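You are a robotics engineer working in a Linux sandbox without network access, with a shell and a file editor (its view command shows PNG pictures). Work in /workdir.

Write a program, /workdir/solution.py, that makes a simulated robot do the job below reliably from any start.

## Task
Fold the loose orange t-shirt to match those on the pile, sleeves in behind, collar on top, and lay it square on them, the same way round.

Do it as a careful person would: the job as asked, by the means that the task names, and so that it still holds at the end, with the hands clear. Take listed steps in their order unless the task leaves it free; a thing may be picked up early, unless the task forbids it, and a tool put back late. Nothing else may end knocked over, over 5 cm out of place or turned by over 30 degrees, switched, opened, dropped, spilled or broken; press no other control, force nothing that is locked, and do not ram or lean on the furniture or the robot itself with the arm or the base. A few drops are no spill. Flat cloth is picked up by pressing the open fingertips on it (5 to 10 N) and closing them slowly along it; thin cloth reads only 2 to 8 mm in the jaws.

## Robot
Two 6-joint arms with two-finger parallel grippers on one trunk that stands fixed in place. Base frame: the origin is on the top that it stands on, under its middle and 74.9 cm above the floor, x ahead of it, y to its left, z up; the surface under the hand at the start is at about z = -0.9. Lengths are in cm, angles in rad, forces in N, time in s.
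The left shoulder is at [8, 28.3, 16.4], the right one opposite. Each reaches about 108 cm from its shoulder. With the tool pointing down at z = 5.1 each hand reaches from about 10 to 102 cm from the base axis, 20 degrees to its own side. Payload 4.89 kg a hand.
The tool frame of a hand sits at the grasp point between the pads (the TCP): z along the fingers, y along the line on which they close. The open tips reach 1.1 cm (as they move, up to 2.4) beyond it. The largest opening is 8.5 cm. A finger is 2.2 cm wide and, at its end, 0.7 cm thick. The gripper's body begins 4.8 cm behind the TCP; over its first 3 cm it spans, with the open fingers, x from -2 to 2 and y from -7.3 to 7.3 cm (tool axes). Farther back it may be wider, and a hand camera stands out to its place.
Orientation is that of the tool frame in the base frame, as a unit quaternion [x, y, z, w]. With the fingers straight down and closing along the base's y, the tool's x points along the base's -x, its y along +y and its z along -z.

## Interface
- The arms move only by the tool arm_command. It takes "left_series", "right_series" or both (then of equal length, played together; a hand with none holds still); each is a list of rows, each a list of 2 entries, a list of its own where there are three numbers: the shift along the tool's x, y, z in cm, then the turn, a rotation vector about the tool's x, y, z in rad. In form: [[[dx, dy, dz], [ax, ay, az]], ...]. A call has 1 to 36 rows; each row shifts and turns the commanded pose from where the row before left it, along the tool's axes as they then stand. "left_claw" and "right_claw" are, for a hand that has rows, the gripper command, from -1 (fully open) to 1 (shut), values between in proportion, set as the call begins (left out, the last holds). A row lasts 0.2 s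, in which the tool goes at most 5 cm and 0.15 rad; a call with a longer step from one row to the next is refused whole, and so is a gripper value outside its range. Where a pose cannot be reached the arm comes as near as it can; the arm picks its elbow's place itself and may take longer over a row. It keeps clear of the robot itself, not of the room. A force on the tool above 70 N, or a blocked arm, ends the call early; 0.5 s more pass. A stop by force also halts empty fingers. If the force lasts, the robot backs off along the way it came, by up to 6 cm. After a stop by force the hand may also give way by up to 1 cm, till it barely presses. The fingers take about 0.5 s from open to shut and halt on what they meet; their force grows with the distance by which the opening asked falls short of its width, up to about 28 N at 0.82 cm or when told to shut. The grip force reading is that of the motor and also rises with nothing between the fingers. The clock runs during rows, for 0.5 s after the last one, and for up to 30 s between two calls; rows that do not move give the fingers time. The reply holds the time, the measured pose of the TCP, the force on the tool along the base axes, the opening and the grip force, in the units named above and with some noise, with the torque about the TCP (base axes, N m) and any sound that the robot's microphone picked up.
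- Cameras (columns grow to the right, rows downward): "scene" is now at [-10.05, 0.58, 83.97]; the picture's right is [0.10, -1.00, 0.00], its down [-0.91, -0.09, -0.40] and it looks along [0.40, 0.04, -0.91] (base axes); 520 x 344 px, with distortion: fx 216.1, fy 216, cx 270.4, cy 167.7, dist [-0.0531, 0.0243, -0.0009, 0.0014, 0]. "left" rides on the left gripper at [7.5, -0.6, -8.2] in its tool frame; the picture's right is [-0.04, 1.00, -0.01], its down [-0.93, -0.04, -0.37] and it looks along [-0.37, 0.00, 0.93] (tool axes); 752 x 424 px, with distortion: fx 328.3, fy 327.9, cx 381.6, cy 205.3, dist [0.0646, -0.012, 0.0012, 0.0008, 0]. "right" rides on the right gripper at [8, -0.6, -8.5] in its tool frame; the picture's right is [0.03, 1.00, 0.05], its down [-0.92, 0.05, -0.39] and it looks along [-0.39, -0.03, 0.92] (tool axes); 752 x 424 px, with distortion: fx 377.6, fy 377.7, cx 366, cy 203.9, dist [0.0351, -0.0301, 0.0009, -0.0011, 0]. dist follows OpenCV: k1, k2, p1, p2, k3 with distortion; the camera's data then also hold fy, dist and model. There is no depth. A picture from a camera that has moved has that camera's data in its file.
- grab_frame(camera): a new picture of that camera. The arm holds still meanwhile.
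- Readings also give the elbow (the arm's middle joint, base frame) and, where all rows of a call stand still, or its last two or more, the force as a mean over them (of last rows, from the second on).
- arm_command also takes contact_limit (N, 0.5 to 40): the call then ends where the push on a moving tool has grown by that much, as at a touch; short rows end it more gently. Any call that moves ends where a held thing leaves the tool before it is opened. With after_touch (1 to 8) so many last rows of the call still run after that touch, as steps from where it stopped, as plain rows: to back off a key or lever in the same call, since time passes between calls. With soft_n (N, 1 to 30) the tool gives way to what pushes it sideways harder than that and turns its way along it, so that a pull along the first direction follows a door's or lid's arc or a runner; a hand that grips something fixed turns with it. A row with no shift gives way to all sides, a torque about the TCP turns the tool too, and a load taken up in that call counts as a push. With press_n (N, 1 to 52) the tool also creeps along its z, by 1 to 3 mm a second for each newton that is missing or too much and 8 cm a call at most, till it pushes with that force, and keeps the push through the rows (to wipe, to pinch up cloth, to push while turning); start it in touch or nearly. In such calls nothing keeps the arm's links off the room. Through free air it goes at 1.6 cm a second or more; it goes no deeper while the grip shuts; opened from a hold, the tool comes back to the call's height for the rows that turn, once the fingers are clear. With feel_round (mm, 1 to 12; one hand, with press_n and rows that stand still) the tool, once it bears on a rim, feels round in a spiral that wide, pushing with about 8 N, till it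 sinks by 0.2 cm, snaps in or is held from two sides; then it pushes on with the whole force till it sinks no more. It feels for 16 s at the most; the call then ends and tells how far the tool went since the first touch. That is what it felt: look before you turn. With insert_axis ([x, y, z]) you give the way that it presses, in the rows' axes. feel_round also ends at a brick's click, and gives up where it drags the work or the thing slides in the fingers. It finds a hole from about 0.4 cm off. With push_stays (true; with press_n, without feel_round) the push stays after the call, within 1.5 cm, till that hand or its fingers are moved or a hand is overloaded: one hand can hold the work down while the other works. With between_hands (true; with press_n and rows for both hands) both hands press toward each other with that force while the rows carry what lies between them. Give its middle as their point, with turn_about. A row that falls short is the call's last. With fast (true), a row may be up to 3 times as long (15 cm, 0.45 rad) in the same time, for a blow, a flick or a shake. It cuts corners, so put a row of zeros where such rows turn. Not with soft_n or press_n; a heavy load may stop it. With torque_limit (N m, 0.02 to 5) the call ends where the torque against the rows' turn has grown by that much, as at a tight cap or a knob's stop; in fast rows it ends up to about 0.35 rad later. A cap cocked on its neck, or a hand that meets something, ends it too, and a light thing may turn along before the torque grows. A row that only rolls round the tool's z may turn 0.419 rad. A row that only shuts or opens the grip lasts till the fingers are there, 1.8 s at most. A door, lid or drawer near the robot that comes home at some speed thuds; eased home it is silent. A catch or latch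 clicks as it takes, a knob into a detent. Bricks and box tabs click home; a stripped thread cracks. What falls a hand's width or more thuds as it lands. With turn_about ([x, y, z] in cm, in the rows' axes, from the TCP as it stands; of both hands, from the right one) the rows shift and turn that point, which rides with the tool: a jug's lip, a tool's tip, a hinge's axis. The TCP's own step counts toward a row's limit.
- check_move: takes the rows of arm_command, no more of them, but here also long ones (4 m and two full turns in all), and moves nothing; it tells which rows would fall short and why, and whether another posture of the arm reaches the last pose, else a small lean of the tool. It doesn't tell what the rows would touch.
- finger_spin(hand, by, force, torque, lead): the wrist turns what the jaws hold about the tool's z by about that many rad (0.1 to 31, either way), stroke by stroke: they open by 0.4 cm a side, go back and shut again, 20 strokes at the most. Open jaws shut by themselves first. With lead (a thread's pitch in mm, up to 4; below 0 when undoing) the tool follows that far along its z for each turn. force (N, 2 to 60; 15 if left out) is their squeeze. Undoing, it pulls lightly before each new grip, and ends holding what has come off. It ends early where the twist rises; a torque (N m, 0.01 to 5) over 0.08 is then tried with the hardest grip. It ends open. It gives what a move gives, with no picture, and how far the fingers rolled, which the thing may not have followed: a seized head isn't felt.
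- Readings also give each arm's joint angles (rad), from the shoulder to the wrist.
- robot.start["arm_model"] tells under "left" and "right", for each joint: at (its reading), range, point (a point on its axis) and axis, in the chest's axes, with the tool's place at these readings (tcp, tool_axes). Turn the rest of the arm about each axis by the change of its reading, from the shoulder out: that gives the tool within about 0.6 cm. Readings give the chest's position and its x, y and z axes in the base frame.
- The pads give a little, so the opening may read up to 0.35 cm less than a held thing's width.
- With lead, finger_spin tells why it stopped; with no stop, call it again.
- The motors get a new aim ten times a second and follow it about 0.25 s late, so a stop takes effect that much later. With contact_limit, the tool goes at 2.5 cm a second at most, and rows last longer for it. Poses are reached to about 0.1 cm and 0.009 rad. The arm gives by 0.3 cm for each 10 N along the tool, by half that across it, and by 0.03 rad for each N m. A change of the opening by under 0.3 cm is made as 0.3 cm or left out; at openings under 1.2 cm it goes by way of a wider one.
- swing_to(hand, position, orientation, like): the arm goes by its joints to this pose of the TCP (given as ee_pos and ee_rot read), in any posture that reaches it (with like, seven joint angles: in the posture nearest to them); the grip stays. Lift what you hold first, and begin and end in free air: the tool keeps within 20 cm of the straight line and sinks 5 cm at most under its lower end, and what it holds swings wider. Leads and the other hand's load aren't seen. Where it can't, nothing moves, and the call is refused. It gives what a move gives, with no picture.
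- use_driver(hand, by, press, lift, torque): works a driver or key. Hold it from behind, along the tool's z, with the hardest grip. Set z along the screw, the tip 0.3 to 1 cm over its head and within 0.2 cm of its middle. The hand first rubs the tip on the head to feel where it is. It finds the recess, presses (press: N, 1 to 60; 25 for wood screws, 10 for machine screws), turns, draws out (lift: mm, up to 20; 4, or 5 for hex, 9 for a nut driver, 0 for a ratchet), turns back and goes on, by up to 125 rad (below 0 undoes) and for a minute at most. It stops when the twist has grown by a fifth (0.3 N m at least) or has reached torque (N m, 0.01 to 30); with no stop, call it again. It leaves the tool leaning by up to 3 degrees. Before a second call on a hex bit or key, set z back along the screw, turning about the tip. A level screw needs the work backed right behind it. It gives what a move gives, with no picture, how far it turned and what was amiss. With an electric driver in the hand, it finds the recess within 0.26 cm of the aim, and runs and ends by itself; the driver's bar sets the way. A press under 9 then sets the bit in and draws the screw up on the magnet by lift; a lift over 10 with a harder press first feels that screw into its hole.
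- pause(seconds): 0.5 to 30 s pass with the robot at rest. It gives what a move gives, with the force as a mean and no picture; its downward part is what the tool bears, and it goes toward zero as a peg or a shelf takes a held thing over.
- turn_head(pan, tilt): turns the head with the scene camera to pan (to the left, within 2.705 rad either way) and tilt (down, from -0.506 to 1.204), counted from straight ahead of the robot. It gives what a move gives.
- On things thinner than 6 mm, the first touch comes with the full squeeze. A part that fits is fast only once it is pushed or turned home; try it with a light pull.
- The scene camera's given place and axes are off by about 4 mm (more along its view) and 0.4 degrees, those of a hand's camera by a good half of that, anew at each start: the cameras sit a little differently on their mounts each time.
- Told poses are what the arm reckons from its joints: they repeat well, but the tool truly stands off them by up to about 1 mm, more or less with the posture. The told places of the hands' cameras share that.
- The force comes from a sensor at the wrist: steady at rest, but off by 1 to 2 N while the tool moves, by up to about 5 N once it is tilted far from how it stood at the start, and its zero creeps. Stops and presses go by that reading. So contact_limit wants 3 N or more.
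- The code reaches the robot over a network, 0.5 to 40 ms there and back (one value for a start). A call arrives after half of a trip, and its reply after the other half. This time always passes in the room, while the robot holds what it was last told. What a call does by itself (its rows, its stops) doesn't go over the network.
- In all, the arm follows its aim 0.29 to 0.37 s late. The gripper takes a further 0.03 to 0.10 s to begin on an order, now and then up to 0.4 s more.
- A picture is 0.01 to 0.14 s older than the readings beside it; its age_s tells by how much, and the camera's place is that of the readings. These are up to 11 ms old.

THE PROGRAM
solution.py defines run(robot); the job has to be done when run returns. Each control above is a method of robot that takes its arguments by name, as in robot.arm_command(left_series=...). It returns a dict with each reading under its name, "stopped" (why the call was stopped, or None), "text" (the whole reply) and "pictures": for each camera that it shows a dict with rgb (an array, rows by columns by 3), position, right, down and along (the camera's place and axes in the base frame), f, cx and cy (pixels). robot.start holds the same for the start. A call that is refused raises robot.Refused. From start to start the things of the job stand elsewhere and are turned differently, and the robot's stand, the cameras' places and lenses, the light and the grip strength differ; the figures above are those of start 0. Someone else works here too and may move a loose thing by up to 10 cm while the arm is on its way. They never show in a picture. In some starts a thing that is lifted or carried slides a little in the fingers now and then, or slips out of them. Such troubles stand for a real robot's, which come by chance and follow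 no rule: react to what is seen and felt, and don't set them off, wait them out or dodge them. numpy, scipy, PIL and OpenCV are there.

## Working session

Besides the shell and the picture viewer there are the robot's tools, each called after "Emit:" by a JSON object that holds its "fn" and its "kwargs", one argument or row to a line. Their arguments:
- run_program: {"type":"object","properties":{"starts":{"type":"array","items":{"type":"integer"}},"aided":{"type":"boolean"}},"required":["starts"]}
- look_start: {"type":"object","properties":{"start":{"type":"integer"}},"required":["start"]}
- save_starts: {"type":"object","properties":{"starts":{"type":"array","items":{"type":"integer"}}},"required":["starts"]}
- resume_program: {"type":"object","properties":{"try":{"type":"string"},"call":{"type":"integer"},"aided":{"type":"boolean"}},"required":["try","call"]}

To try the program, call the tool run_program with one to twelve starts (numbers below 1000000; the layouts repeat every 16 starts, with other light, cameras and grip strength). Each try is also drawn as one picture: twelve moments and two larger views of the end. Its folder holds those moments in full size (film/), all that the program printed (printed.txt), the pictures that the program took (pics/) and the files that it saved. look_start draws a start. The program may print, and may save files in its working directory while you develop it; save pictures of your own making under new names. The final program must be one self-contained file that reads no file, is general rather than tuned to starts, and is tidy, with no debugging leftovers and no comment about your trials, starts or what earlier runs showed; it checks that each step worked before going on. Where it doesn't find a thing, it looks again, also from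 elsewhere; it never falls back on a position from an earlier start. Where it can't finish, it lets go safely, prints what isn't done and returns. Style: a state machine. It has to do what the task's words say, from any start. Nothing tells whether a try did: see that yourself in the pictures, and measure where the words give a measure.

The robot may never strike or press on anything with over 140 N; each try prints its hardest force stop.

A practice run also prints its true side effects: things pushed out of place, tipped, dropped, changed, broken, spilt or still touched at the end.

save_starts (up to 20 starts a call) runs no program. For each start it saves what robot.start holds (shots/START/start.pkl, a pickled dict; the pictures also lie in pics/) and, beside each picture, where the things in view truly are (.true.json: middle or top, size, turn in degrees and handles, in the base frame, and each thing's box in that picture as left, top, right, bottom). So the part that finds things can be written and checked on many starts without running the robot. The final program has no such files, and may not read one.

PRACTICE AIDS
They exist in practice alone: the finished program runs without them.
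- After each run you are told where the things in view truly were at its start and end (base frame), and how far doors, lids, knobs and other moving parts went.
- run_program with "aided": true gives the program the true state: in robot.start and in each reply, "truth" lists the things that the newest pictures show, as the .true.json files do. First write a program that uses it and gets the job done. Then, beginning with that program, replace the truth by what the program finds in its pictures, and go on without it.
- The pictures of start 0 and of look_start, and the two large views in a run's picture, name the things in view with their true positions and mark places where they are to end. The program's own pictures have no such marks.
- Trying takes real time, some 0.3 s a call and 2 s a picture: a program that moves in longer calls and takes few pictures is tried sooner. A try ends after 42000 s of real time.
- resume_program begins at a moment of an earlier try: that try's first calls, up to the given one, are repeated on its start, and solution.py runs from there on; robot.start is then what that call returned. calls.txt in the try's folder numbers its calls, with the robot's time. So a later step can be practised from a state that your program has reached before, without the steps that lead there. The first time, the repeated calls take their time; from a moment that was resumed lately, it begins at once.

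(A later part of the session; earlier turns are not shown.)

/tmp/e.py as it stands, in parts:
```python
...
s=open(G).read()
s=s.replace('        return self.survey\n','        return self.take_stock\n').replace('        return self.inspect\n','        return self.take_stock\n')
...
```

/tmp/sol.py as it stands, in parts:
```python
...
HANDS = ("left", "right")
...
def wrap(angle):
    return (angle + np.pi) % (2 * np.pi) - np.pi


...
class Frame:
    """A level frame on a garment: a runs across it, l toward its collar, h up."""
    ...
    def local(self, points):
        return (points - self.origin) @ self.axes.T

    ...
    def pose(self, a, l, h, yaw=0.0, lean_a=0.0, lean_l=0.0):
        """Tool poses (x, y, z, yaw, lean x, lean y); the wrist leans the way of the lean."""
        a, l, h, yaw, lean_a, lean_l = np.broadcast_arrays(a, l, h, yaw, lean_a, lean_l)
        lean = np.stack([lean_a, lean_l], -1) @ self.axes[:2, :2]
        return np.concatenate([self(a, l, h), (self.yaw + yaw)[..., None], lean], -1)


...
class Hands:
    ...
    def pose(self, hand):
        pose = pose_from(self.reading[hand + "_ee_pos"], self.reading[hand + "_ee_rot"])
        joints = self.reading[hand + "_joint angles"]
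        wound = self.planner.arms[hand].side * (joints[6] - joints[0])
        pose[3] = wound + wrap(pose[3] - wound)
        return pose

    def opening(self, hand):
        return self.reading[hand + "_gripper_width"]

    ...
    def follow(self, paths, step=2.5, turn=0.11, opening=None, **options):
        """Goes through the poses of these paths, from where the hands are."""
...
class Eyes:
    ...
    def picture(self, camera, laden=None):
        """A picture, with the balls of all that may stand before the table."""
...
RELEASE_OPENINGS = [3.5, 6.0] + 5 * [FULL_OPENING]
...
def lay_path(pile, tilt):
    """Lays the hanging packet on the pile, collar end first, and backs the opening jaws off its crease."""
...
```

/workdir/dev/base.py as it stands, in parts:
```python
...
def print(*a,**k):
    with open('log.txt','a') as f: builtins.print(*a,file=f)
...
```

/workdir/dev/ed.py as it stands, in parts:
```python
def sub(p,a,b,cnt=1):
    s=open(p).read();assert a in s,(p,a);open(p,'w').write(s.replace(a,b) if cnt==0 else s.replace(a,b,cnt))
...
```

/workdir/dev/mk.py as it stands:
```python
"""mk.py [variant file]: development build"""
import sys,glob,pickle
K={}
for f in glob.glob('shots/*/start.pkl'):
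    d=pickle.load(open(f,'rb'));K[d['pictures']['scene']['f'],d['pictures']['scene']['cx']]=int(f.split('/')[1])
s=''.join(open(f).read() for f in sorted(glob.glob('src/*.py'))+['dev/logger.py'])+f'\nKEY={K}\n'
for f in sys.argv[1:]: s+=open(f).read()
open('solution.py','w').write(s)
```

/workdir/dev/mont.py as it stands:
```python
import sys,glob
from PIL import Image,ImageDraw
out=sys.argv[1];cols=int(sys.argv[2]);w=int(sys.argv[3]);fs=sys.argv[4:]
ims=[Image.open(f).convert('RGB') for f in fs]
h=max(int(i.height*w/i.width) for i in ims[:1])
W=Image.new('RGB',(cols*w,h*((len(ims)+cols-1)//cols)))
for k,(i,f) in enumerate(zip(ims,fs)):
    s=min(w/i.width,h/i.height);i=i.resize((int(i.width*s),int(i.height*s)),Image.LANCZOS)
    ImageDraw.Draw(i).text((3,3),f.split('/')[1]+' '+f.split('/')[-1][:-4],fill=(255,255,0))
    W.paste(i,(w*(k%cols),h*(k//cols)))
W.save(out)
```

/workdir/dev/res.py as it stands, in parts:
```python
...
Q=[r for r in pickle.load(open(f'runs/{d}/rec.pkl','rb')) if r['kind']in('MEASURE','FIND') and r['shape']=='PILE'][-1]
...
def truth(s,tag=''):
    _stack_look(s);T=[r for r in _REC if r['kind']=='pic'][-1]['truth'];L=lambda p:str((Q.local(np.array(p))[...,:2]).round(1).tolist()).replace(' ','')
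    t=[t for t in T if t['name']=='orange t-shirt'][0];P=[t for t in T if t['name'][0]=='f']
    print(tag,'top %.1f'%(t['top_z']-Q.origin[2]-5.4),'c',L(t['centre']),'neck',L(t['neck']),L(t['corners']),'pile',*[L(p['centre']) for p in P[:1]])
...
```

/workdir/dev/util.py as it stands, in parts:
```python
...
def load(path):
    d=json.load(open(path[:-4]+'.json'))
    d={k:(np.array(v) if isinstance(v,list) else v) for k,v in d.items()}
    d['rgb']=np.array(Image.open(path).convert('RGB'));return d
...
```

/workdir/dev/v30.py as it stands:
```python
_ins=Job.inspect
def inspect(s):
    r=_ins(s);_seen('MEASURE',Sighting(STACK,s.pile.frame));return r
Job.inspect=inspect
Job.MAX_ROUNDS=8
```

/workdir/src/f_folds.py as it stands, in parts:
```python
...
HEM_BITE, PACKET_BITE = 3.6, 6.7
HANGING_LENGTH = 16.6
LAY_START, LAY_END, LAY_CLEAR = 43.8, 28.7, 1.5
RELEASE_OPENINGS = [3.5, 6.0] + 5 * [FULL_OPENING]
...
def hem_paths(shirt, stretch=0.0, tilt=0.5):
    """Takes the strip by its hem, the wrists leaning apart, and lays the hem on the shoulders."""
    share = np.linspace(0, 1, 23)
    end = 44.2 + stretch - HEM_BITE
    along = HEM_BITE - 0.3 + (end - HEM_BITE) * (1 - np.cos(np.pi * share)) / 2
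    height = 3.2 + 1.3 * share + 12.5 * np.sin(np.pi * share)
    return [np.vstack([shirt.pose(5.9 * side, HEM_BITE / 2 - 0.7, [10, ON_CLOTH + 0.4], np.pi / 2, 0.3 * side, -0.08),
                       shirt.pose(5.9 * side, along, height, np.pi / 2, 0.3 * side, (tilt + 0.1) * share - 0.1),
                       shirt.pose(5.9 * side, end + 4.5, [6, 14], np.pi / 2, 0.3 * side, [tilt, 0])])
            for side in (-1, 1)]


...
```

```bash
cd /workdir && cat > dev/x1.py <<'EOF'
def peek(s,hand,tag):
    s.eyes.picture(hand);T=[r for r in _REC if r['kind']=='pic'][-1]['truth'];L=lambda p:str((Q.local(np.array(p))-[0,0,5.4]).round(1).tolist()).replace(' ','')
    t=[t for t in T if t['name']=='orange t-shirt']
    if t: t=t[0];print(tag,'c',L(t['centre']),'neck',L(t['neck']),'hem',L(t['corners'][:2]))
def exp(s):
    H=s.hands;hand=[h for h in HANDS if H.opening(h)<3][0];P=H.pose(hand)
    path=lay_path(Q,.6);path[:,3]=P[3]+wrap(2*(path[0,3]-P[3]))/2
    peek(s,hand,'hang')
    H.follow({hand:path[1:4]},step=2.1);peek(s,hand,'3')
    H.follow({hand:path[4:8]},step=2.1);peek(s,hand,'down')
    for k,w in enumerate(RELEASE_OPENINGS):
        H.follow({hand:path[8+k]},step=1.4,opening=w);peek(s,hand,'r%d'%k)
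    truth(s)
EOF
python dev/res.py 030_start1021 1021 dev/x1.py
```

```text
(no output)
```

Emit:
{"fn": "resume_program", "kwargs": {
  "try": "030_start1021",
  "call": 103,
  "aided": true
}}

```text
start 1021: the program ran to its end; ended at 224 s after 25 calls; force stops 0; side effects: none; picture: runs/032_start1021/film.png
truly, at the start (base frame, cm): orange t-shirt middle [35.2, 8.3, 0.1], its own corners (two of the hem, then the upper outer ends) [[20.3, 32.6, 0.0], [7.4, 1.9, 0.1], [36.1, -19.4, 0.1], [55.5, 27.2, 0.1]], the middle of its top edge [53.9, 0.5, 0.0], 100% lying open
truly, at the end (base frame, cm): orange t-shirt middle [-9.6, -23.2, 7.2], its own corners (two of the hem, then the upper outer ends) [[-2.0, -18.7, 6.1], [-2.0, -24.4, 6.2], [-6.5, -16.7, 8.5], [-7.1, -28.4, 6.7]], the middle of its top edge [3.1, -20.9, 6.0], 28% lying open; folded orange t-shirt middle [-7.8, -22.9, 4.7]; folded orange t-shirt middle [-7.8, -22.3, 2.7]
hang c [-0.0,45.5,14.6] neck [-0.2,45.2,2.3] hem [[7.3,50.0,19.1],[-7.3,49.4,22.6]]
3 c [-0.0,39.4,8.5] neck [0.7,45.0,0.4] hem [[8.6,43.1,0.6],[-7.2,45.5,-0.4]]
down c [0.0,33.4,2.0] neck [0.6,45.3,0.4] hem [[9.1,43.8,0.3],[-7.3,45.1,0.4]]
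r0 c [-0.1,33.6,2.3] neck [0.6,45.4,0.3] hem [[9.2,43.9,0.2],[-7.4,45.3,0.3]]
r1 c [-0.1,33.0,2.3] neck [0.6,45.3,0.4] hem [[9.1,43.8,0.3],[-7.4,45.1,0.3]]
r2 c [-0.2,32.7,2.0] neck [0.6,45.3,0.4] hem [[9.1,43.8,0.3],[-7.4,45.1,0.3]]
r3 c [-0.2,32.2,1.6] neck [0.5,45.2,0.4] hem [[9.1,43.7,0.4],[-7.3,45.0,0.4]]
r4 c [-0.2,32.2,1.6] neck [0.5,45.1,0.4] hem [[9.1,43.7,0.4],[-7.3,45.0,0.4]]
r5 c [-0.2,32.2,1.6] neck [0.5,45.1,0.4] hem [[9.1,43.7,0.4],[-7.3,45.0,0.4]]
r6 c [-0.2,32.2,1.6] neck [0.5,45.1,0.4] hem [[9.1,43.7,0.4],[-7.3,45.0,0.4]]
 top 4.4 c [-0.2,32.2] neck [0.5,45.1] [[9.1,43.7],[-7.3,45.0],[-9.5,23.9],[7.6,22.2]] pile [-0.0,34.1]
```

```bash
cd /workdir && ls runs/032_start1021/pics/*.png | tail -14; python dev/mont.py /tmp/a.png 3 520 $(ls runs/032_start1021/pics/*right.png | tail -12)
```

```text
runs/032_start1021/pics/126_scene.png
runs/032_start1021/pics/127_right.png
runs/032_start1021/pics/129_right.png
runs/032_start1021/pics/131_right.png
runs/032_start1021/pics/133_right.png
runs/032_start1021/pics/135_right.png
runs/032_start1021/pics/137_right.png
runs/032_start1021/pics/139_right.png
runs/032_start1021/pics/141_right.png
runs/032_start1021/pics/144_right.png
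runs/032_start1021/pics/146_right.png
runs/032_start1021/pics/150_right.png
runs/032_start1021/pics/153_right.png
```

View /tmp/a.png

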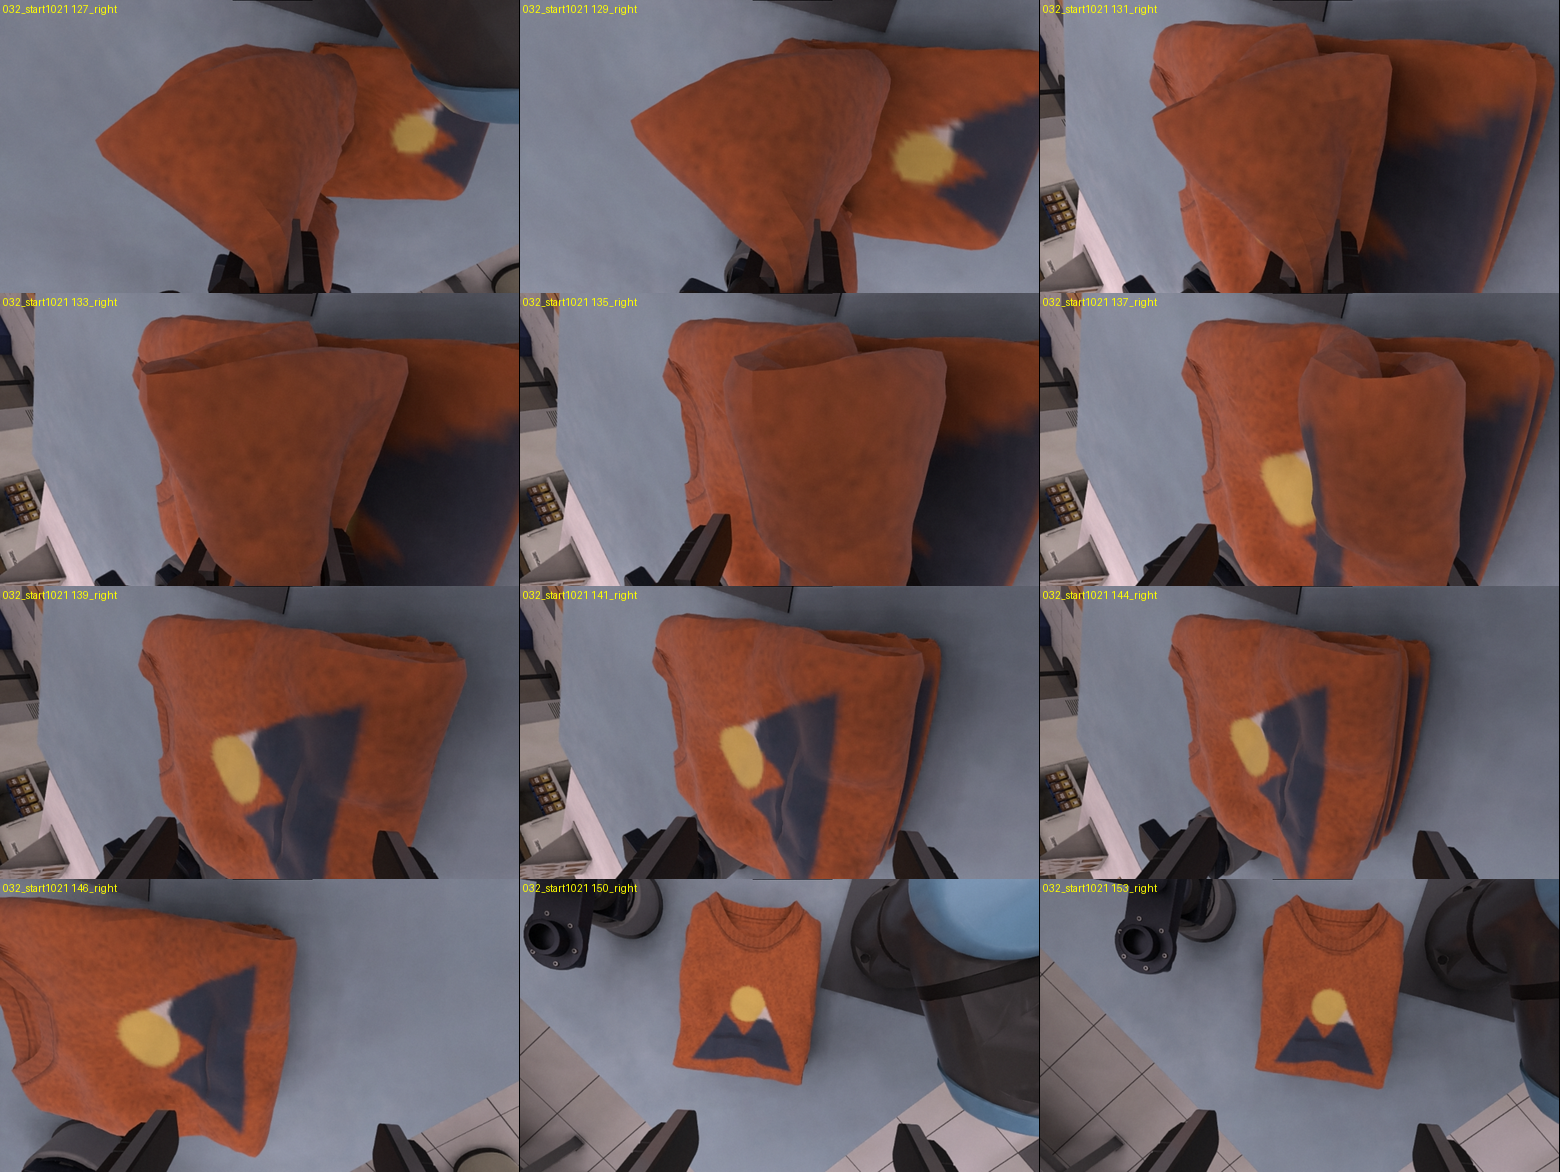

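```bash
cd /workdir && cat > /tmp/t.py <<'EOF'
import pickle,sys,numpy as np;sys.path.insert(0,'/tmp');import sol as S
D={1008:[59.9,-28.5,62,-17.2,66,-21,64.8,-18.6,60.4,-28.2],1009:[25.2,-15.3,25.6,-5.5,33.2,-7.5,29.8,-4.6,25.8,-14.4],1010:[46.2,-46.6,54.9,-51.1,48.5,-53.5,51.3,-55.7,47,-46.5],1012:[55.2,-21.2,60.8,-13.4,64.1,-17.5,64.6,-14.6,55.8,-21.1],1013:[53.8,-43.7,61.8,-36.5,63.4,-43.7,65.1,-40.5,54.3,-43],1014:[23.2,-12.7,32.4,-16.9,25.1,-22.6,32.1,-20.8,23.9,-14.6],1015:[31.9,37.3,23.9,29.9,22,36.9,20.7,33.1,31.3,37.4],1016:[45.9,-39.5,56.3,-41.4,51.1,-47,56,-45,46.6,-40.2],1017:[20.7,-12.3,29.9,-9.4,30.5,-14.7,32.7,-11.8,21.7,-12.5],1021:[-10.6,-23.3,-2.4,-18.5,-2.1,-24.6,2.1,-21.3,-7.8,-22.9],1023:[21.5,24.2,13.2,19.4,11,23.7,10.2,22.2,21.5,24.1]}
for k,v in D.items():
    Q=[r for r in pickle.load(open(f'runs/030_start{k}/rec.pkl','rb')) if r['kind']=='MEASURE' and r['shape']=='PILE'][0];Q=S.Frame(Q['o'],Q['yaw'])
    L=Q.local(np.c_[np.reshape(v,(-1,2)),np.zeros(5)])[:,:2].round(1);print(k,'c',L[0],'pile',L[4],'neck',L[3],'hem-neck',(L[1:3,1]-L[3,1]).round(1))
EOF
python /tmp/t.py; cat shots/1010/pics/000_scene.true.json | head -c 1800
```

```text
1008 c [ 0.1 33.3] pile [ 0.4 33.8] neck [-0.1 44.3] hem-neck [ 0.  -1.5]
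1009 c [-0.2 32.8] pile [-0.  33.9] neck [-0.8 44.5] hem-neck [-2.7 -1.1]
1010 c [ 0.9 33.7] pile [ 0.1 34. ] neck [ 1.4 44.1] hem-neck [-2.  -3.4]
1012 c [ 0.1 33.1] pile [ 0.4 33.7] neck [ 0.7 44.6] hem-neck [-2.2 -2.1]
1013 c [ 0.7 33.2] pile [ 0.2 33.9] neck [ 1.4 44.9] hem-neck [-1.8 -2.7]
1014 c [-0.4 31.8] pile [ 0.4 33.7] neck [-1.3 43.8] hem-neck [-2.6 -3.5]
1015 c [ 0.3 33.3] pile [ 0.6 33.8] neck [ 0.9 45.2] hem-neck [-1.7 -2.7]
1016 c [-0.1 33. ] pile [ 0.3 33.9] neck [ 0.7 44.5] hem-neck [-1.3 -3.6]
1017 c [-0.3 32.9] pile [-0.  33.9] neck [-0.  44.9] hem-neck [-2.6 -2.3]
1021 c [-0.3 31.2] pile [-0.  34.1] neck [ 0.7 44.1] hem-neck [-3.8 -4.9]
1023 c [ 0.1 33.6] pile [ 0.  33.6] neck [ 0.1 45. ] hem-neck [-2.5 -1. ]
{"time_s": 0.0, "things": [{"name": "orange t-shirt", "centre": [40.6, 1.3, -0.2], "corners": [[59.9, -18.6, -0.1], [42.9, 28.9, -0.2], [13.2, 9.2, -0.2], [24.4, -22.1, -0.2]], "top_z": 0.4, "own_corners": [[13.2, 9.2, -0.2], [24.4, -22.1, -0.2], [59.9, -18.6, -0.1], [42.9, 28.9, -0.2]], "lies_open": 1.0, "neck": [59.7, 8.1, -0.2], "box": [172, 110, 329, 242]}, {"name": "folded orange t-shirt", "centre": [47.1, -46.5, 4.5], "corners": [[59.7, -49.2, 5.2], [46.8, -33.2, 4.7], [34.9, -40.6, 4.6], [43.9, -59.1, 5.1]], "top_z": 5.6, "box": [358, 110, 418, 172]}, {"name": "folded orange t-shirt", "centre": [47.6, -46.3, 2.5], "corners": [[60.3, -48.7, 3.1], [47.1, -33.0, 2.8], [35.4, -40.7, 2.7], [44.7, -58.8, 3.2]], "top_z": 3.5, "box": [355, 133, 392, 174]}, {"name": "folded orange t-shirt", "centre": [46.8, -46.2, 0.5], "corners": [[59.3, -49.0, -0.4], [46.9, -32.9, 0.9], [34.9, -40.0, 0.8], [43.3, -58.5, 1.2]], "top_z": 1.5, "box": [353, 140, 410, 178]}]}
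```

```bash
cd /workdir && cat > /tmp/t.py <<'EOF'
import pickle,sys,glob,numpy as np;sys.path.insert(0,'/tmp');import sol as S
rows=[]
for d in glob.glob('runs/02[014]_*'):
    R=pickle.load(open(d+'/rec.pkl','rb'));o={}
    for r in R:
        if r['kind']=='pic': T=[t for t in r['truth'] if t['name']=='orange t-shirt']
        if r['kind']=='MEASURE' and T:
            F=S.Frame(r['o'],r['yaw']);t=T[0];n=F.local(np.array(t['neck']));h=F.local(np.array(t['own_corners'][:2]))
            o[r['shape'][:4]]=(r['stretch'][1],h[:,1].mean()-n[1],n[1],t['lies_open'],t['top_z']-r['o'][2])
    rows.append((o['STRI'][0],d[5:],'len half %.1f strip %.1f'%(o['HALF'][1],o['STRI'][1]),'| pack %.1f hem-neck %.1f top %.1f'%(o['PACK'][0],o['PACK'][1],o['PACK'][4]),'| stack hem-neck %.1f open %.2f'%(o['STAC'][1],o['STAC'][3])))
for r in sorted(rows): print('%.1f'%r[0],*r[1:])
EOF
python /tmp/t.py
```

```text
-2.5 021_start11 len half -42.9 strip -42.2 | pack -1.1 hem-neck -0.6 top 3.7 | stack hem-neck -2.2 open 0.26
-2.4 020_start11 len half -42.8 strip -42.4 | pack -1.0 hem-neck -0.6 top 3.8 | stack hem-neck -2.1 open 0.27
-2.2 024_start29 len half -42.6 strip -41.9 | pack -1.5 hem-neck 0.5 top 3.8 | stack hem-neck -1.8 open 0.24
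-1.9 020_start1 len half -43.0 strip -42.5 | pack -0.6 hem-neck 0.4 top 3.0 | stack hem-neck -1.8 open 0.27
-1.8 020_start9 len half -42.5 strip -41.7 | pack -0.9 hem-neck -0.0 top 3.9 | stack hem-neck -2.3 open 0.26
-1.8 021_start1 len half -42.7 strip -42.1 | pack -0.8 hem-neck 0.5 top 3.6 | stack hem-neck -1.8 open 0.26
-1.8 024_start27 len half -42.9 strip -42.3 | pack -1.0 hem-neck 0.3 top 4.3 | stack hem-neck -1.2 open 0.23
-1.8 024_start31 len half -42.9 strip -42.3 | pack -0.9 hem-neck 0.3 top 3.8 | stack hem-neck -2.3 open 0.25
-1.7 021_start8 len half -42.9 strip -42.5 | pack -0.5 hem-neck 0.3 top 3.7 | stack hem-neck -2.3 open 0.27
-1.7 021_start5 len half -43.1 strip -42.6 | pack -0.8 hem-neck -0.0 top 3.9 | stack hem-neck -1.7 open 0.26
-1.7 024_start20 len half -42.9 strip -42.4 | pack -0.8 hem-neck -0.5 top 4.3 | stack hem-neck -3.4 open 0.26
-1.7 024_start23 len half -43.0 strip -42.5 | pack -0.2 hem-neck -0.9 top 4.8 | stack hem-neck -4.5 open 0.27
-1.6 024_start16 len half -43.2 strip -42.9 | pack -0.6 hem-neck 0.7 top 3.3 | stack hem-neck -1.1 open 0.27
-1.6 024_start17 len half -43.1 strip -42.7 | pack -0.7 hem-neck -0.4 top 3.3 | stack hem-neck -3.3 open 0.27
-1.5 020_start13 len half -42.9 strip -42.3 | pack -0.6 hem-neck -0.5 top 3.5 | stack hem-neck -2.7 open 0.27
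-1.5 020_start14 len half -42.8 strip -41.9 | pack -0.5 hem-neck -0.2 top 3.7 | stack hem-neck -2.1 open 0.25
-1.5 021_start37 len half -42.9 strip -42.5 | pack -0.6 hem-neck 0.1 top 4.9 | stack hem-neck -2.9 open 0.25
-1.5 021_start14 len half -43.1 strip -42.5 | pack -0.5 hem-neck -0.4 top 4.1 | stack hem-neck -2.3 open 0.25
-1.4 024_start15 len half -42.4 strip -42.2 | pack -0.8 hem-neck -0.3 top 4.0 | stack hem-neck -2.4 open 0.26
-1.3 024_start7 len half -43.1 strip -42.5 | pack -0.5 hem-neck -0.6 top 3.8 | stack hem-neck -3.7 open 0.26
-1.3 024_start26 len half -43.0 strip -42.5 | pack -0.7 hem-neck 0.3 top 4.3 | stack hem-neck -0.7 open 0.26
-1.3 020_start5 len half -43.1 strip -42.6 | pack -0.5 hem-neck -0.2 top 4.3 | stack hem-neck -1.9 open 0.26
-1.2 021_start15 len half -42.8 strip -42.3 | pack -0.2 hem-neck -0.8 top 4.6 | stack hem-neck -4.7 open 0.27
-1.2 020_start10 len half -43.1 strip -42.7 | pack -0.4 hem-neck -0.3 top 3.6 | stack hem-neck -2.4 open 0.26
-1.2 021_start7 len half -42.9 strip -42.5 | pack -0.4 hem-neck -0.4 top 4.1 | stack hem-neck -2.9 open 0.25
-1.2 021_start21 len half -43.2 strip -42.8 | pack -0.5 hem-neck 0.3 top 3.7 | stack hem-neck -1.7 open 0.27
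-1.2 020_start15 len half -42.9 strip -42.6 | pack -0.6 hem-neck 0.3 top 3.8 | stack hem-neck -1.5 open 0.25
-1.1 020_start7 len half -43.0 strip -42.6 | pack -0.2 hem-neck -0.1 top 4.1 | stack hem-neck -2.4 open 0.25
-1.1 024_start22 len half -43.1 strip -42.5 | pack -0.6 hem-neck -0.4 top 4.1 | stack hem-neck -1.8 open 0.27
-1.1 021_start2 len half -43.1 strip -42.8 | pack -0.4 hem-neck -1.0 top 4.2 | stack hem-neck -3.1 open 0.27
-0.9 020_start0 len half -43.3 strip -42.8 | pack -0.3 hem-neck -0.6 top 4.3 | stack hem-neck -2.9 open 0.27
-0.9 020_start4 len half -43.1 strip -42.6 | pack -0.5 hem-neck 0.2 top 4.6 | stack hem-neck -2.1 open 0.26
-0.9 021_start12 len half -42.9 strip -42.5 | pack -0.4 hem-neck -0.4 top 3.7 | stack hem-neck -3.3 open 0.26
-0.7 024_start6 len half -42.8 strip -42.3 | pack -0.2 hem-neck -0.8 top 4.3 | stack hem-neck -2.9 open 0.27
-0.5 021_start6 len half -42.9 strip -42.4 | pack 0.5 hem-neck -2.2 top 4.3 | stack hem-neck -5.8 open 0.28
-0.4 020_start6 len half -43.0 strip -42.5 | pack 0.2 hem-neck -1.2 top 4.4 | stack hem-neck -3.3 open 0.26
```

```bash
cd /workdir && cat > /tmp/e.py <<'EOF'
import sys;sys.path.insert(0,'dev')
from ed import *
F='src/f_folds.py'
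sub(F,'end = 44.2 + stretch','end = 45.6 + stretch')
sub(F,'HANGING_LENGTH = 16.6','HANGING_LENGTH = 16.1')
sub(F,'= 43.8, 28.7, 1.5','= 43.7, 29.2, 1.5')
EOF
python /tmp/e.py; python dev/mk.py dev/v30.py; python dev/fake2.py 11
```

```text
The shirt is turned by 0 degrees and overhangs the pile by 0.0 cm.
The shirt lies folded on the pile.
t 216.89999999999975
```

Emit:
{"fn": "run_program", "kwargs": {
  "starts": [1021,6,1024,1025,1026,1028,1032,1034,1035,1036,1038,1039],
  "aided": true
}}

```text
start 1021: the program ran to its end; ended at 304 s after 140 calls; force stops 0; side effects: none; picture: runs/033_start1021/film.png
truly, at the start (base frame, cm): orange t-shirt middle [35.2, 8.3, 0.1], its own corners (two of the hem, then the upper outer ends) [[20.3, 32.6, 0.0], [7.4, 1.9, 0.1], [36.1, -19.4, 0.1], [55.5, 27.2, 0.1]], the middle of its top edge [53.9, 0.5, 0.0], 100% lying open
truly, at the end (base frame, cm): orange t-shirt middle [-9.4, -23.4, 6.3], its own corners (two of the hem, then the upper outer ends) [[0.1, -18.5, 6.3], [1.3, -25.1, 5.7], [-8.0, -16.6, 6.9], [-7.0, -28.4, 6.2]], the middle of its top edge [2.2, -20.7, 6.0], 27% lying open
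The shirt is turned by 1 degrees and overhangs the pile by 0.5 cm.
The shirt lies folded on the pile.

start 6: the program ran to its end; ended at 267 s after 137 calls; force stops 0; side effects: none; picture: runs/033_start6/film.png
truly, at the start (base frame, cm): orange t-shirt middle [46.4, 24.9, 0.2], its own corners (two of the hem, then the upper outer ends) [[28.5, 47.2, 0.2], [19.6, 15.1, 0.2], [50.7, -2.4, 0.3], [64.1, 46.2, 0.2]], the middle of its top edge [65.9, 19.6, 0.2], 100% lying open; folded orange t-shirt middle [23.9, -14.6, 4.9]; folded orange t-shirt middle [24.4, -14.3, 2.9]; folded orange t-shirt middle [23.6, -14.3, 1.0]
truly, at the end (base frame, cm): orange t-shirt middle [23.9, -13.9, 6.3], its own corners (two of the hem, then the upper outer ends) [[33.2, -19.2, 6.1], [29.0, -22.1, 5.6], [30.9, -11.8, 6.9], [21.0, -18.5, 6.1]], the middle of its top edge [31.8, -22.5, 6.0], 26% lying open
The shirt is turned by 1 degrees and overhangs the pile by 1.1 cm.
The shirt lies folded on the pile.

start 1024: the program ran to its end; ended at 245 s after 136 calls; force stops 0; side effects: none; picture: runs/033_start1024/film.png
truly, at the start (base frame, cm): orange t-shirt middle [33.4, 2.9, -0.7], its own corners (two of the hem, then the upper outer ends) [[5.4, -2.5, -0.8], [29.6, -25.3, -0.7], [59.4, -6.2, -0.8], [22.8, 28.5, -0.6]], the middle of its top edge [47.3, 17.7, -0.8], 100% lying open; folded orange t-shirt middle [60.5, -28.2, 4.0]; folded orange t-shirt middle [60.0, -27.8, 2.0]; folded orange t-shirt middle [60.3, -28.6, 0.0]
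truly, at the end (base frame, cm): orange t-shirt middle [60.1, -28.5, 5.4], its own corners (two of the hem, then the upper outer ends) [[61.8, -17.3, 5.0], [66.0, -20.0, 5.0], [56.6, -26.3, 5.5], [65.8, -29.1, 5.5]], the middle of its top edge [65.5, -19.3, 5.6], 24% lying open; folded orange t-shirt middle [60.5, -28.2, 3.4]; folded orange t-shirt middle [60.0, -27.8, 1.7]; folded orange t-shirt middle [60.3, -28.6, 0.0]
The shirt is turned by 2 degrees and overhangs the pile by 0.1 cm.
The shirt lies folded on the pile.

start 1025: the program ran to its end; ended at 350 s after 183 calls; force stops 0; side effects: none; picture: runs/033_start1025/film.png
truly, at the start (base frame, cm): orange t-shirt middle [48.2, 23.0, -0.3], its own corners (two of the hem, then the upper outer ends) [[25.5, 40.2, -0.3], [24.7, 6.9, -0.3], [59.1, -2.5, -0.2], [60.3, 47.9, -0.2]], the middle of its top edge [68.5, 22.5, -0.3], 100% lying open; folded orange t-shirt middle [25.8, -14.4, 4.4]; folded orange t-shirt middle [25.3, -14.0, 2.4]; folded orange t-shirt middle [25.6, -14.8, 0.5]
truly, at the end (base frame, cm): orange t-shirt middle [25.6, -13.6, 6.0], its own corners (two of the hem, then the upper outer ends) [[25.7, -4.4, 5.2], [31.7, -6.3, 5.3], [22.3, -8.0, 6.9], [27.6, -14.6, 5.4]], the middle of its top edge [30.3, -2.9, 5.1], 27% lying open
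fold_side: the jaws hold too little cloth
fold_side: the jaws hold too little cloth
The shirt is turned by 6 degrees and overhangs the pile by 1.3 cm.
The shirt lies folded on the pile.

start 1026: the program ran to its end; ended at 258 s after 138 calls; force stops 0; side effects: none; picture: runs/033_start1026/film.png
truly, at the start (base frame, cm): orange t-shirt middle [40.6, 1.3, -0.2], its own corners (two of the hem, then the upper outer ends) [[13.2, 9.2, -0.2], [24.4, -22.1, -0.2], [59.9, -18.6, -0.1], [42.9, 28.9, -0.2]], the middle of its top edge [59.7, 8.1, -0.2], 100% lying open; folded orange t-shirt middle [47.1, -46.5, 4.5]; folded orange t-shirt middle [47.6, -46.3, 2.5]; folded orange t-shirt middle [46.8, -46.2, 0.5]
truly, at the end (base frame, cm): orange t-shirt middle [47.1, -46.6, 6.2], its own corners (two of the hem, then the upper outer ends) [[56.0, -53.5, 5.8], [49.6, -56.5, 5.8], [53.5, -44.7, 5.7], [42.4, -52.6, 7.4]], the middle of its top edge [52.3, -56.9, 5.5], 26% lying open; folded orange t-shirt middle [47.1, -46.5, 4.1]; folded orange t-shirt middle [47.7, -46.3, 2.3]; folded orange t-shirt middle [46.8, -46.2, 0.5]
The shirt is turned by 2 degrees and overhangs the pile by 1.5 cm.
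The shirt lies folded on the pile.

start 1028: the program ran to its end; ended at 257 s after 137 calls; force stops 0; side effects: none; picture: runs/033_start1028/film.png
truly, at the start (base frame, cm): orange t-shirt middle [27.1, 2.4, 0.0], its own corners (two of the hem, then the upper outer ends) [[3.1, -13.0, -0.1], [34.1, -25.3, 0.0], [54.8, 3.8, 0.0], [7.9, 22.3, 0.0]], the middle of its top edge [34.6, 21.3, -0.1], 100% lying open; folded orange t-shirt middle [55.9, -21.1, 4.7]; folded orange t-shirt middle [55.6, -20.6, 2.7]; folded orange t-shirt middle [55.5, -21.4, 0.7]
truly, at the end (base frame, cm): orange t-shirt middle [56.8, -20.8, 6.1], its own corners (two of the hem, then the upper outer ends) [[62.9, -12.5, 5.5], [65.3, -16.5, 5.4], [56.0, -14.8, 6.5], [63.4, -24.1, 6.6]], the middle of its top edge [66.2, -15.7, 5.4], 23% lying open; folded orange t-shirt middle [55.8, -21.1, 4.2]; folded orange t-shirt middle [55.6, -20.6, 2.4]; folded orange t-shirt middle [55.5, -21.4, 0.7]
The shirt is turned by 2 degrees and overhangs the pile by 1.7 cm.
The shirt lies folded on the pile.

start 1032: the program ran to its end; ended at 249 s after 137 calls; force stops 0; side effects: none; picture: runs/033_start1032/film.png
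truly, at the start (base frame, cm): orange t-shirt middle [39.0, -2.4, -0.8], its own corners (two of the hem, then the upper outer ends) [[12.3, 7.8, -0.8], [20.8, -24.4, -0.8], [56.4, -23.9, -0.7], [43.6, 24.9, -0.7]], the middle of its top edge [58.6, 2.7, -0.8], 100% lying open; folded orange t-shirt middle [46.6, -40.2, 4.0]; folded orange t-shirt middle [47.0, -39.7, 1.9]; folded orange t-shirt middle [46.2, -40.0, 0.0]
truly, at the end (base frame, cm): orange t-shirt middle [46.0, -39.8, 5.0], its own corners (two of the hem, then the upper outer ends) [[57.1, -42.0, 5.1], [52.2, -46.2, 4.4], [51.5, -36.0, 5.4], [44.3, -44.9, 4.7]], the middle of its top edge [55.4, -46.0, 5.0], 27% lying open; folded orange t-shirt middle [46.6, -40.1, 3.2]; folded orange t-shirt middle [46.9, -39.7, 1.6]; folded orange t-shirt middle [46.2, -40.0, -0.1]
The shirt is turned by 3 degrees and overhangs the pile by 0.9 cm.
The shirt lies folded on the pile.

start 1034: the program ran to its end; ended at 270 s after 140 calls; force stops 0; side effects: none; picture: runs/033_start1034/film.png
truly, at the start (base frame, cm): orange t-shirt middle [28.7, 3.1, -0.4], its own corners (two of the hem, then the upper outer ends) [[53.7, -10.8, -0.5], [49.8, 22.3, -0.4], [14.5, 26.8, -0.4], [20.3, -23.3, -0.3]], the middle of its top edge [8.6, 0.8, -0.5], 100% lying open; folded orange t-shirt middle [34.8, 38.0, 4.3]; folded orange t-shirt middle [34.2, 38.1, 2.3]; folded orange t-shirt middle [34.8, 37.5, 0.4]
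truly, at the end (base frame, cm): orange t-shirt middle [34.0, 37.2, 5.9], its own corners (two of the hem, then the upper outer ends) [[28.8, 47.4, 5.7], [35.5, 47.0, 5.9], [29.3, 38.3, 5.9], [39.9, 41.6, 6.8]], the middle of its top edge [31.9, 49.0, 5.5], 27% lying open; folded orange t-shirt middle [34.7, 37.9, 3.9]; folded orange t-shirt middle [34.1, 38.0, 2.1]; folded orange t-shirt middle [34.8, 37.5, 0.3]
The shirt is turned by 2 degrees and overhangs the pile by 1.4 cm.
The shirt lies folded on the pile.

start 1035: the program ran to its end; ended at 268 s after 137 calls; force stops 0; side effects: none; picture: runs/033_start1035/film.png
truly, at the start (base frame, cm): orange t-shirt middle [36.7, 6.1, -0.6], its own corners (two of the hem, then the upper outer ends) [[30.6, 34.0, -0.6], [8.4, 9.2, -0.6], [28.4, -20.3, -0.5], [62.1, 17.2, -0.5]], the middle of its top edge [51.8, -7.4, -0.6], 100% lying open
truly, at the end (base frame, cm): orange t-shirt middle [-8.1, -17.4, 5.4], its own corners (two of the hem, then the upper outer ends) [[-0.5, -25.0, 5.4], [-5.2, -27.6, 5.2], [-1.1, -15.8, 5.6], [-12.2, -21.1, 5.3]], the middle of its top edge [-1.7, -27.0, 5.2], 27% lying open
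The shirt is turned by 1 degrees and overhangs the pile by 1.3 cm.
The shirt lies folded on the pile.

start 1036: the program ran to its end; ended at 248 s after 136 calls; force stops 0; side effects: none; picture: runs/033_start1036/film.png
truly, at the start (base frame, cm): orange t-shirt middle [43.6, 26.9, 0.0], its own corners (two of the hem, then the upper outer ends) [[22.9, 46.6, -0.1], [18.3, 13.6, 0.0], [51.4, 0.3, 0.0], [58.5, 50.1, 0.0]], the middle of its top edge [63.6, 24.0, -0.1], 100% lying open; folded orange t-shirt middle [21.1, -12.8, 4.7]; folded orange t-shirt middle [21.2, -12.2, 2.7]; folded orange t-shirt middle [20.6, -12.8, 0.7]
truly, at the end (base frame, cm): orange t-shirt middle [19.6, -12.3, 6.0], its own corners (two of the hem, then the upper outer ends) [[29.5, -8.0, 5.7], [29.7, -14.9, 5.2], [21.8, -5.9, 6.5], [20.3, -17.1, 5.7]], the middle of its top edge [30.9, -11.9, 6.0], 26% lying open
The shirt is turned by 5 degrees and overhangs the pile by 0.8 cm.
The shirt lies folded on the pile.

start 1038: the program ran to its end; ended at 260 s after 138 calls; force stops 0; side effects: none; picture: runs/033_start1038/film.png
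truly, at the start (base frame, cm): orange t-shirt middle [28.4, 3.7, -0.5], its own corners (two of the hem, then the upper outer ends) [[52.8, -11.0, -0.6], [50.1, 22.2, -0.5], [14.9, 28.0, -0.5], [19.0, -22.3, -0.4]], the middle of its top edge [8.2, 2.1, -0.6], 100% lying open; folded orange t-shirt middle [37.3, 40.5, 4.2]; folded orange t-shirt middle [37.0, 40.0, 2.2]; folded orange t-shirt middle [37.7, 40.4, 0.3]
truly, at the end (base frame, cm): orange t-shirt middle [38.3, 40.1, 5.5], its own corners (two of the hem, then the upper outer ends) [[26.4, 39.4, 5.8], [29.2, 45.4, 5.3], [34.3, 33.8, 5.8], [39.6, 46.1, 5.3]], the middle of its top edge [27.7, 42.4, 6.1], 25% lying open; folded orange t-shirt middle [37.3, 40.4, 3.7]; folded orange t-shirt middle [37.1, 39.9, 2.0]; folded orange t-shirt middle [37.8, 40.4, 0.2]
The shirt is turned by 0 degrees and overhangs the pile by 0.0 cm.
The shirt lies folded on the pile.

start 1039: the program ran to its end; ended at 248 s after 137 calls; force stops 0; side effects: none; picture: runs/033_start1039/film.png
truly, at the start (base frame, cm): orange t-shirt middle [31.8, -20.3, 0.0], its own corners (two of the hem, then the upper outer ends) [[60.1, -23.0, 0.0], [43.3, 5.7, 0.0], [9.9, -4.1, -0.1], [34.5, -47.9, 0.1]], the middle of its top edge [14.2, -30.4, 0.0], 100% lying open; folded orange t-shirt middle [21.5, 24.1, 4.8]; folded orange t-shirt middle [21.5, 23.5, 2.7]
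truly, at the end (base frame, cm): orange t-shirt middle [21.7, 24.3, 6.2], its own corners (two of the hem, then the upper outer ends) [[12.5, 18.7, 5.7], [12.4, 24.8, 5.7], [19.1, 18.9, 7.1], [18.7, 28.2, 5.7]], the middle of its top edge [9.9, 22.2, 5.9], 26% lying open
The shirt is turned by 1 degrees and overhangs the pile by 0.9 cm.
The shirt lies folded on the pile.
```

```bash
cd /workdir && python dev/final.py 033 | cut -c1-75; python dev/insp.py 033; grep -n -B8 -A3 "STATE let_go" runs/033_start1025/log.txt | cut -c1-200; grep "GRIP\|MEAS" runs/033_start1025/log.txt
```

```text
6 top 2.4 centre [-0.3, 33.2, 0.8] neck [0.0, 44.9, 0.5] corners [[-7.7, 44
1021 top 2.7 centre [0.0, 32.4, 0.7] neck [0.1, 44.3, 0.4] corners [[8.7, 4
1024 top 2.9 centre [0.1, 33.2, 1.1] neck [0.9, 43.8, 1.3] corners [[7.6, 4
1025 top 2.4 centre [-0.3, 34.4, 0.8] neck [-0.8, 46.1, -0.1] corners [[7.0
1026 top 3.1 centre [0.3, 33.9, 0.8] neck [1.4, 45.4, 0.1] corners [[-6.6, 
1028 top 3.2 centre [0.4, 34.7, 1.0] neck [2.1, 45.3, 0.3] corners [[-4.4, 
1032 top 2.7 centre [0.0, 33.2, 0.9] neck [1.8, 44.3, 0.9] corners [[-6.1, 
1034 top 2.5 centre [-0.3, 33.2, 0.9] neck [-2.2, 45.1, 0.5] corners [[-9.2
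1035 top 2.7 centre [-0.4, 33.9, 0.8] neck [-0.5, 45.4, 0.6] corners [[-8.4
1036 top 3.0 centre [-0.7, 32.5, 0.9] neck [-1.1, 43.8, 0.9] corners [[7.3,
1038 top 3.1 centre [0.2, 33.0, 0.9] neck [-0.3, 43.8, 1.5] corners [[-7.3,
1039 top 3.2 centre [0.3, 33.7, 0.8] neck [0.1, 45.7, 0.5] corners [[7.9, 4
033 1021  13 strip -0.4 pack -0.1 g 1.08 t 0.6 0.0 | crease 0.4 collar 0.3 side 0.5 sun 0.3 0.6 yaw -1
033 1024  0 strip -2.1 pack -0.2 g 1.08 t 0.6 -0.0 | crease -1.0 collar 0.1 side -0.3 sun 0.4 1.5 yaw 2
033 1025  1 strip -1.7 pack -0.3 g 0.97 t 0.1 0.0 | crease -0.8 collar 1.3 side 0.6 sun 0.7 3.6 yaw 6
033 1026  2 strip -0.9 pack -0.2 g 0.88 t 0.6 -0.0 | crease -0.8 collar 1.5 side 0.3 sun 0.3 2.6 yaw -2
033 1028  4 strip -1.7 pack -0.4 g 1.01 t 0.6 -0.0 | crease -0.6 collar 1.7 side 0.1 sun 0.5 3.8 yaw 2
033 1032  8 strip -1.5 pack -0.3 g 1.01 t 0.6 -0.3 | crease 0.4 collar 0.9 side 0.5 sun 0.6 1.8 yaw -3
033 1034  10 strip -2.2 pack -0.8 g 1.01 t 0.6 0.0 | crease 0.2 collar 1.1 side 1.4 sun -1.4 1.6 yaw 2
033 1035  11 strip -1.4 pack -0.5 g 1.12 t 0.1 0.3 | crease -0.6 collar 1.3 side 0.4 sun -0.3 2.2 yaw 1
033 1036  12 strip -1.4 pack -0.2 g 1.09 t 0.6 0.0 | crease 0.8 collar -0.1 side 0.4 sun 0.8 0.5 yaw 5
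033 1038  14 strip -1.3 pack 0.0 g 0.92 t 0.6 -0.0 | crease -0.2 collar -0.3 side 0.0 sun -0.1 0.6 yaw 0
033 1039  15 strip -0.8 pack -0.6 g 0.95 t 0.6 -0.0 | crease -0.4 collar 0.9 side 0.3 sun 0.0 2.8 yaw 1
033 6     6 strip -0.8 pack -0.5 g 0.93 t 0.6 0.0 | crease -0.6 collar 1.1 side 0.2 sun 0.2 2.2 yaw 1
48-[ 512] 37 t=90 {'left_series': 12, 'left_claw': 0.06, 'right_series': 12, 'right_claw': 0.06}  | l [44.15, 37.19, 10.06] F[-0.5, -0.6, 0.8] w3.97 | r [32.88, 6.65, 10.07] F[-0.5, 0.1, 0.3] w4.05 , 
49-[ 512] BEGIN 4.0 {'left': [[-1.65, 0.0, 0.0], [-1.65, 0.6, -0.05]], 'right': [[-1.65, 0.0, 0.0], [-1.65, 0.6, -0.05]]}
50-[ 513] 38 t=91 {'left_series': 3, 'right_series': 3}  | l [44.22, 37.21, 4.31] F[0.3, -0.5, 0.4] w3.97 | r [32.81, 6.83, 4.38] F[0.0, -0.5, 0.3] w4.05 , tilt: [0.002, 1.199]
51-[ 527] 39 t=93 {'contact_limit': 6, 'left_series': 4, 'right_series': 4}  | l [44.12, 37.21, 2.69] F[-0.4, -0.7, 0.7] w3.97 | r [32.88, 6.82, 2.57] F[0.1, 0.1, 0.9] w4.05 , tilt: [0.002, 1.199]
52-[ 551] 40 t=94 {'press_n': 7, 'left_series': 5, 'right_series': 5}  | l [44.17, 37.21, 1.94] F[-0.9, -0.7, 5.6] w4.0 | r [32.9, 6.86, 2.1] F[-0.8, -0.8, 5.7] w4.08 , tilt: [0.002, 1.199]
53-[ 552] 41 pic scene
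54-[ 574] 42 t=96 {'press_n': 7, 'left_series': 1, 'left_claw': 1.0, 'right_series': 1, 'right_claw': 1.0}  | l [44.25, 37.25, 2.11] F[1.7, -1.6, 8.5] w0.32 | r [32.96, 6.84, 2.27] F[1.8, -0.4, 8.3] w
55-[ 588] 43 t=97 {'left_series': 1, 'left_claw': 1.0, 'right_series': 1, 'right_claw': 1.0}  | l [44.15, 37.25, 2.33] F[-0.6, -1.3, 1.1] w0.32 | r [32.85, 6.83, 2.4] F[-0.1, 0.6, 1.3] w0.03 , tilt: [
56:[ 588] STATE let_go
57-[ 605] 44 t=98 {'left_series': 2, 'left_claw': 0.06}  | l [44.14, 37.25, 2.34] F[-0.8, -1.0, 0.6] w4.05 , tilt: [0.002, 1.199]
58-[ 619] 45 t=99 {'right_series': 2, 'right_claw': 0.06}  | r [32.85, 6.84, 2.41] F[-0.3, 0.0, 0.0] w4.05 , tilt: [0.002, 1.199]
59-[ 630] 46 t=102 {'left_series': 7, 'right_series': 7}  | l [44.18, 37.24, 18.07] F[0.2, -0.4, 0.0] w4.05 | r [32.8, 6.82, 18.02] F[-0.2, -0.3, -0.3] w4.05 , tilt: [0.002, 1.199]
--
77-[ 655] BEGIN 4.0 {'left': [[-1.65, 0.0, 0.0], [-1.65, 0.6, -0.05]], 'right': [[-1.65, 0.0, 0.0], [-1.65, 0.6, -0.05]]}
78-[ 656] 60 t=132 {'left_series': 3, 'right_series': 3}  | l [43.09, 37.2, 4.28] F[-0.2, -0.9, 0.1] w4.05 | r [31.59, 6.8, 4.29] F[-0.3, 0.3, 0.7] w4.0 , tilt: [0.002, 1.199]
79-[ 666] 61 t=134 {'contact_limit': 6, 'left_series': 4, 'right_series': 4}  | l [43.05, 37.19, 2.6] F[0.0, -0.7, 0.9] w4.05 | r [31.6, 6.72, 2.67] F[-0.7, -0.1, 0.1] w4.0 , tilt: [0.002, 1.199]
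80-[ 688] 62 t=135 {'press_n': 7, 'left_series': 5, 'right_series': 5}  | l [43.04, 37.18, 2.03] F[-0.8, -0.8, 1.9] w4.05 | r [31.63, 6.74, 2.07] F[-0.5, -0.3, 7.3] w4.05 , tilt: [0.002, 1.199]
81-[ 707] 63 t=137 {'press_n': 7, 'left_series': 5, 'right_series': 5}  | l [43.11, 37.17, 1.92] F[-1.3, -1.2, 5.5] w4.08 | r [31.63, 6.74, 2.07] F[-0.5, -0.5, 7.3] w4.05 , tilt: [0.002, 1.199]
82-[ 708] 64 pic scene
83-[ 725] 65 t=138 {'press_n': 7, 'left_series': 1, 'left_claw': 1.0, 'right_series': 1, 'right_claw': 1.0}  | l [43.14, 37.18, 2.1] F[0.9, -1.4, 7.9] w0.32 | r [31.73, 6.78, 2.18] F[1.8, -0.7, 8.5] w
84-[ 736] 66 t=139 {'left_series': 1, 'left_claw': 1.0, 'right_series': 1, 'right_claw': 1.0}  | l [43.05, 37.18, 2.29] F[-0.5, -1.3, 0.4] w0.32 | r [31.63, 6.77, 2.4] F[-0.1, 0.1, 0.3] w0.0 , tilt: [
85:[ 736] STATE let_go
86-[ 751] 67 t=140 {'left_series': 2, 'left_claw': 0.06}  | l [43.05, 37.18, 2.3] F[-0.5, -1.2, 0.1] w4.0 , tilt: [0.002, 1.199]
87-[ 767] 68 t=142 {'right_series': 2, 'right_claw': 0.06}  | r [31.64, 6.77, 2.41] F[-0.2, -0.1, -0.2] w4.0 , tilt: [0.002, 1.199]
88-[ 778] 69 t=144 {'left_series': 7, 'right_series': 7}  | l [43.05, 37.15, 18.02] F[0.0, -0.2, -0.2] w4.0 | r [31.57, 6.72, 18.02] F[-0.3, -0.4, -0.1] w4.0 , tilt: [0.002, 1.199]
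[  20] MEASURE FACE_UP [47.4 22.9  0. ] -2 agree 1.00 [0. 0.]
[ 158] GRIP [(0.57, 2.39), (0.43, 2.28)]
[ 504] MEASURE HALF+ [49.  16.3  0. ] -94 agree 0.97 [0. 0.]
[ 647] MEASURE HALF+ [47.8 16.3  0. ] -95 agree 0.88 [0. 0.]
[ 795] MEASURE HALF+ [47.4 16.3  0. ] -94 agree 0.87 [0. 0.]
[ 867] GRIP [(0.32, 2.36), (0.16, 2.4)]
[ 965] MEASURE STRIP [54.5 15.9  0. ] -94 agree 1.00 [ 0.7 -1.7]
[1156] GRIP [(0.41, 2.5), (0.73, 2.47)]
[1295] MEASURE PACKET [53.7  5.9  0. ] -94 agree 1.00 [ 0.5 -0.3]
[1302] MEASURE PILE [ 25.7 -13.9  -0.2] 63 agree 1.00 [0. 0.]
[1576] GRIP [(0.97, 2.75)]
[2506] MEASURE STACK [ 25.7 -13.9  -0.2] 63 agree 0.00 [0. 0.]
```

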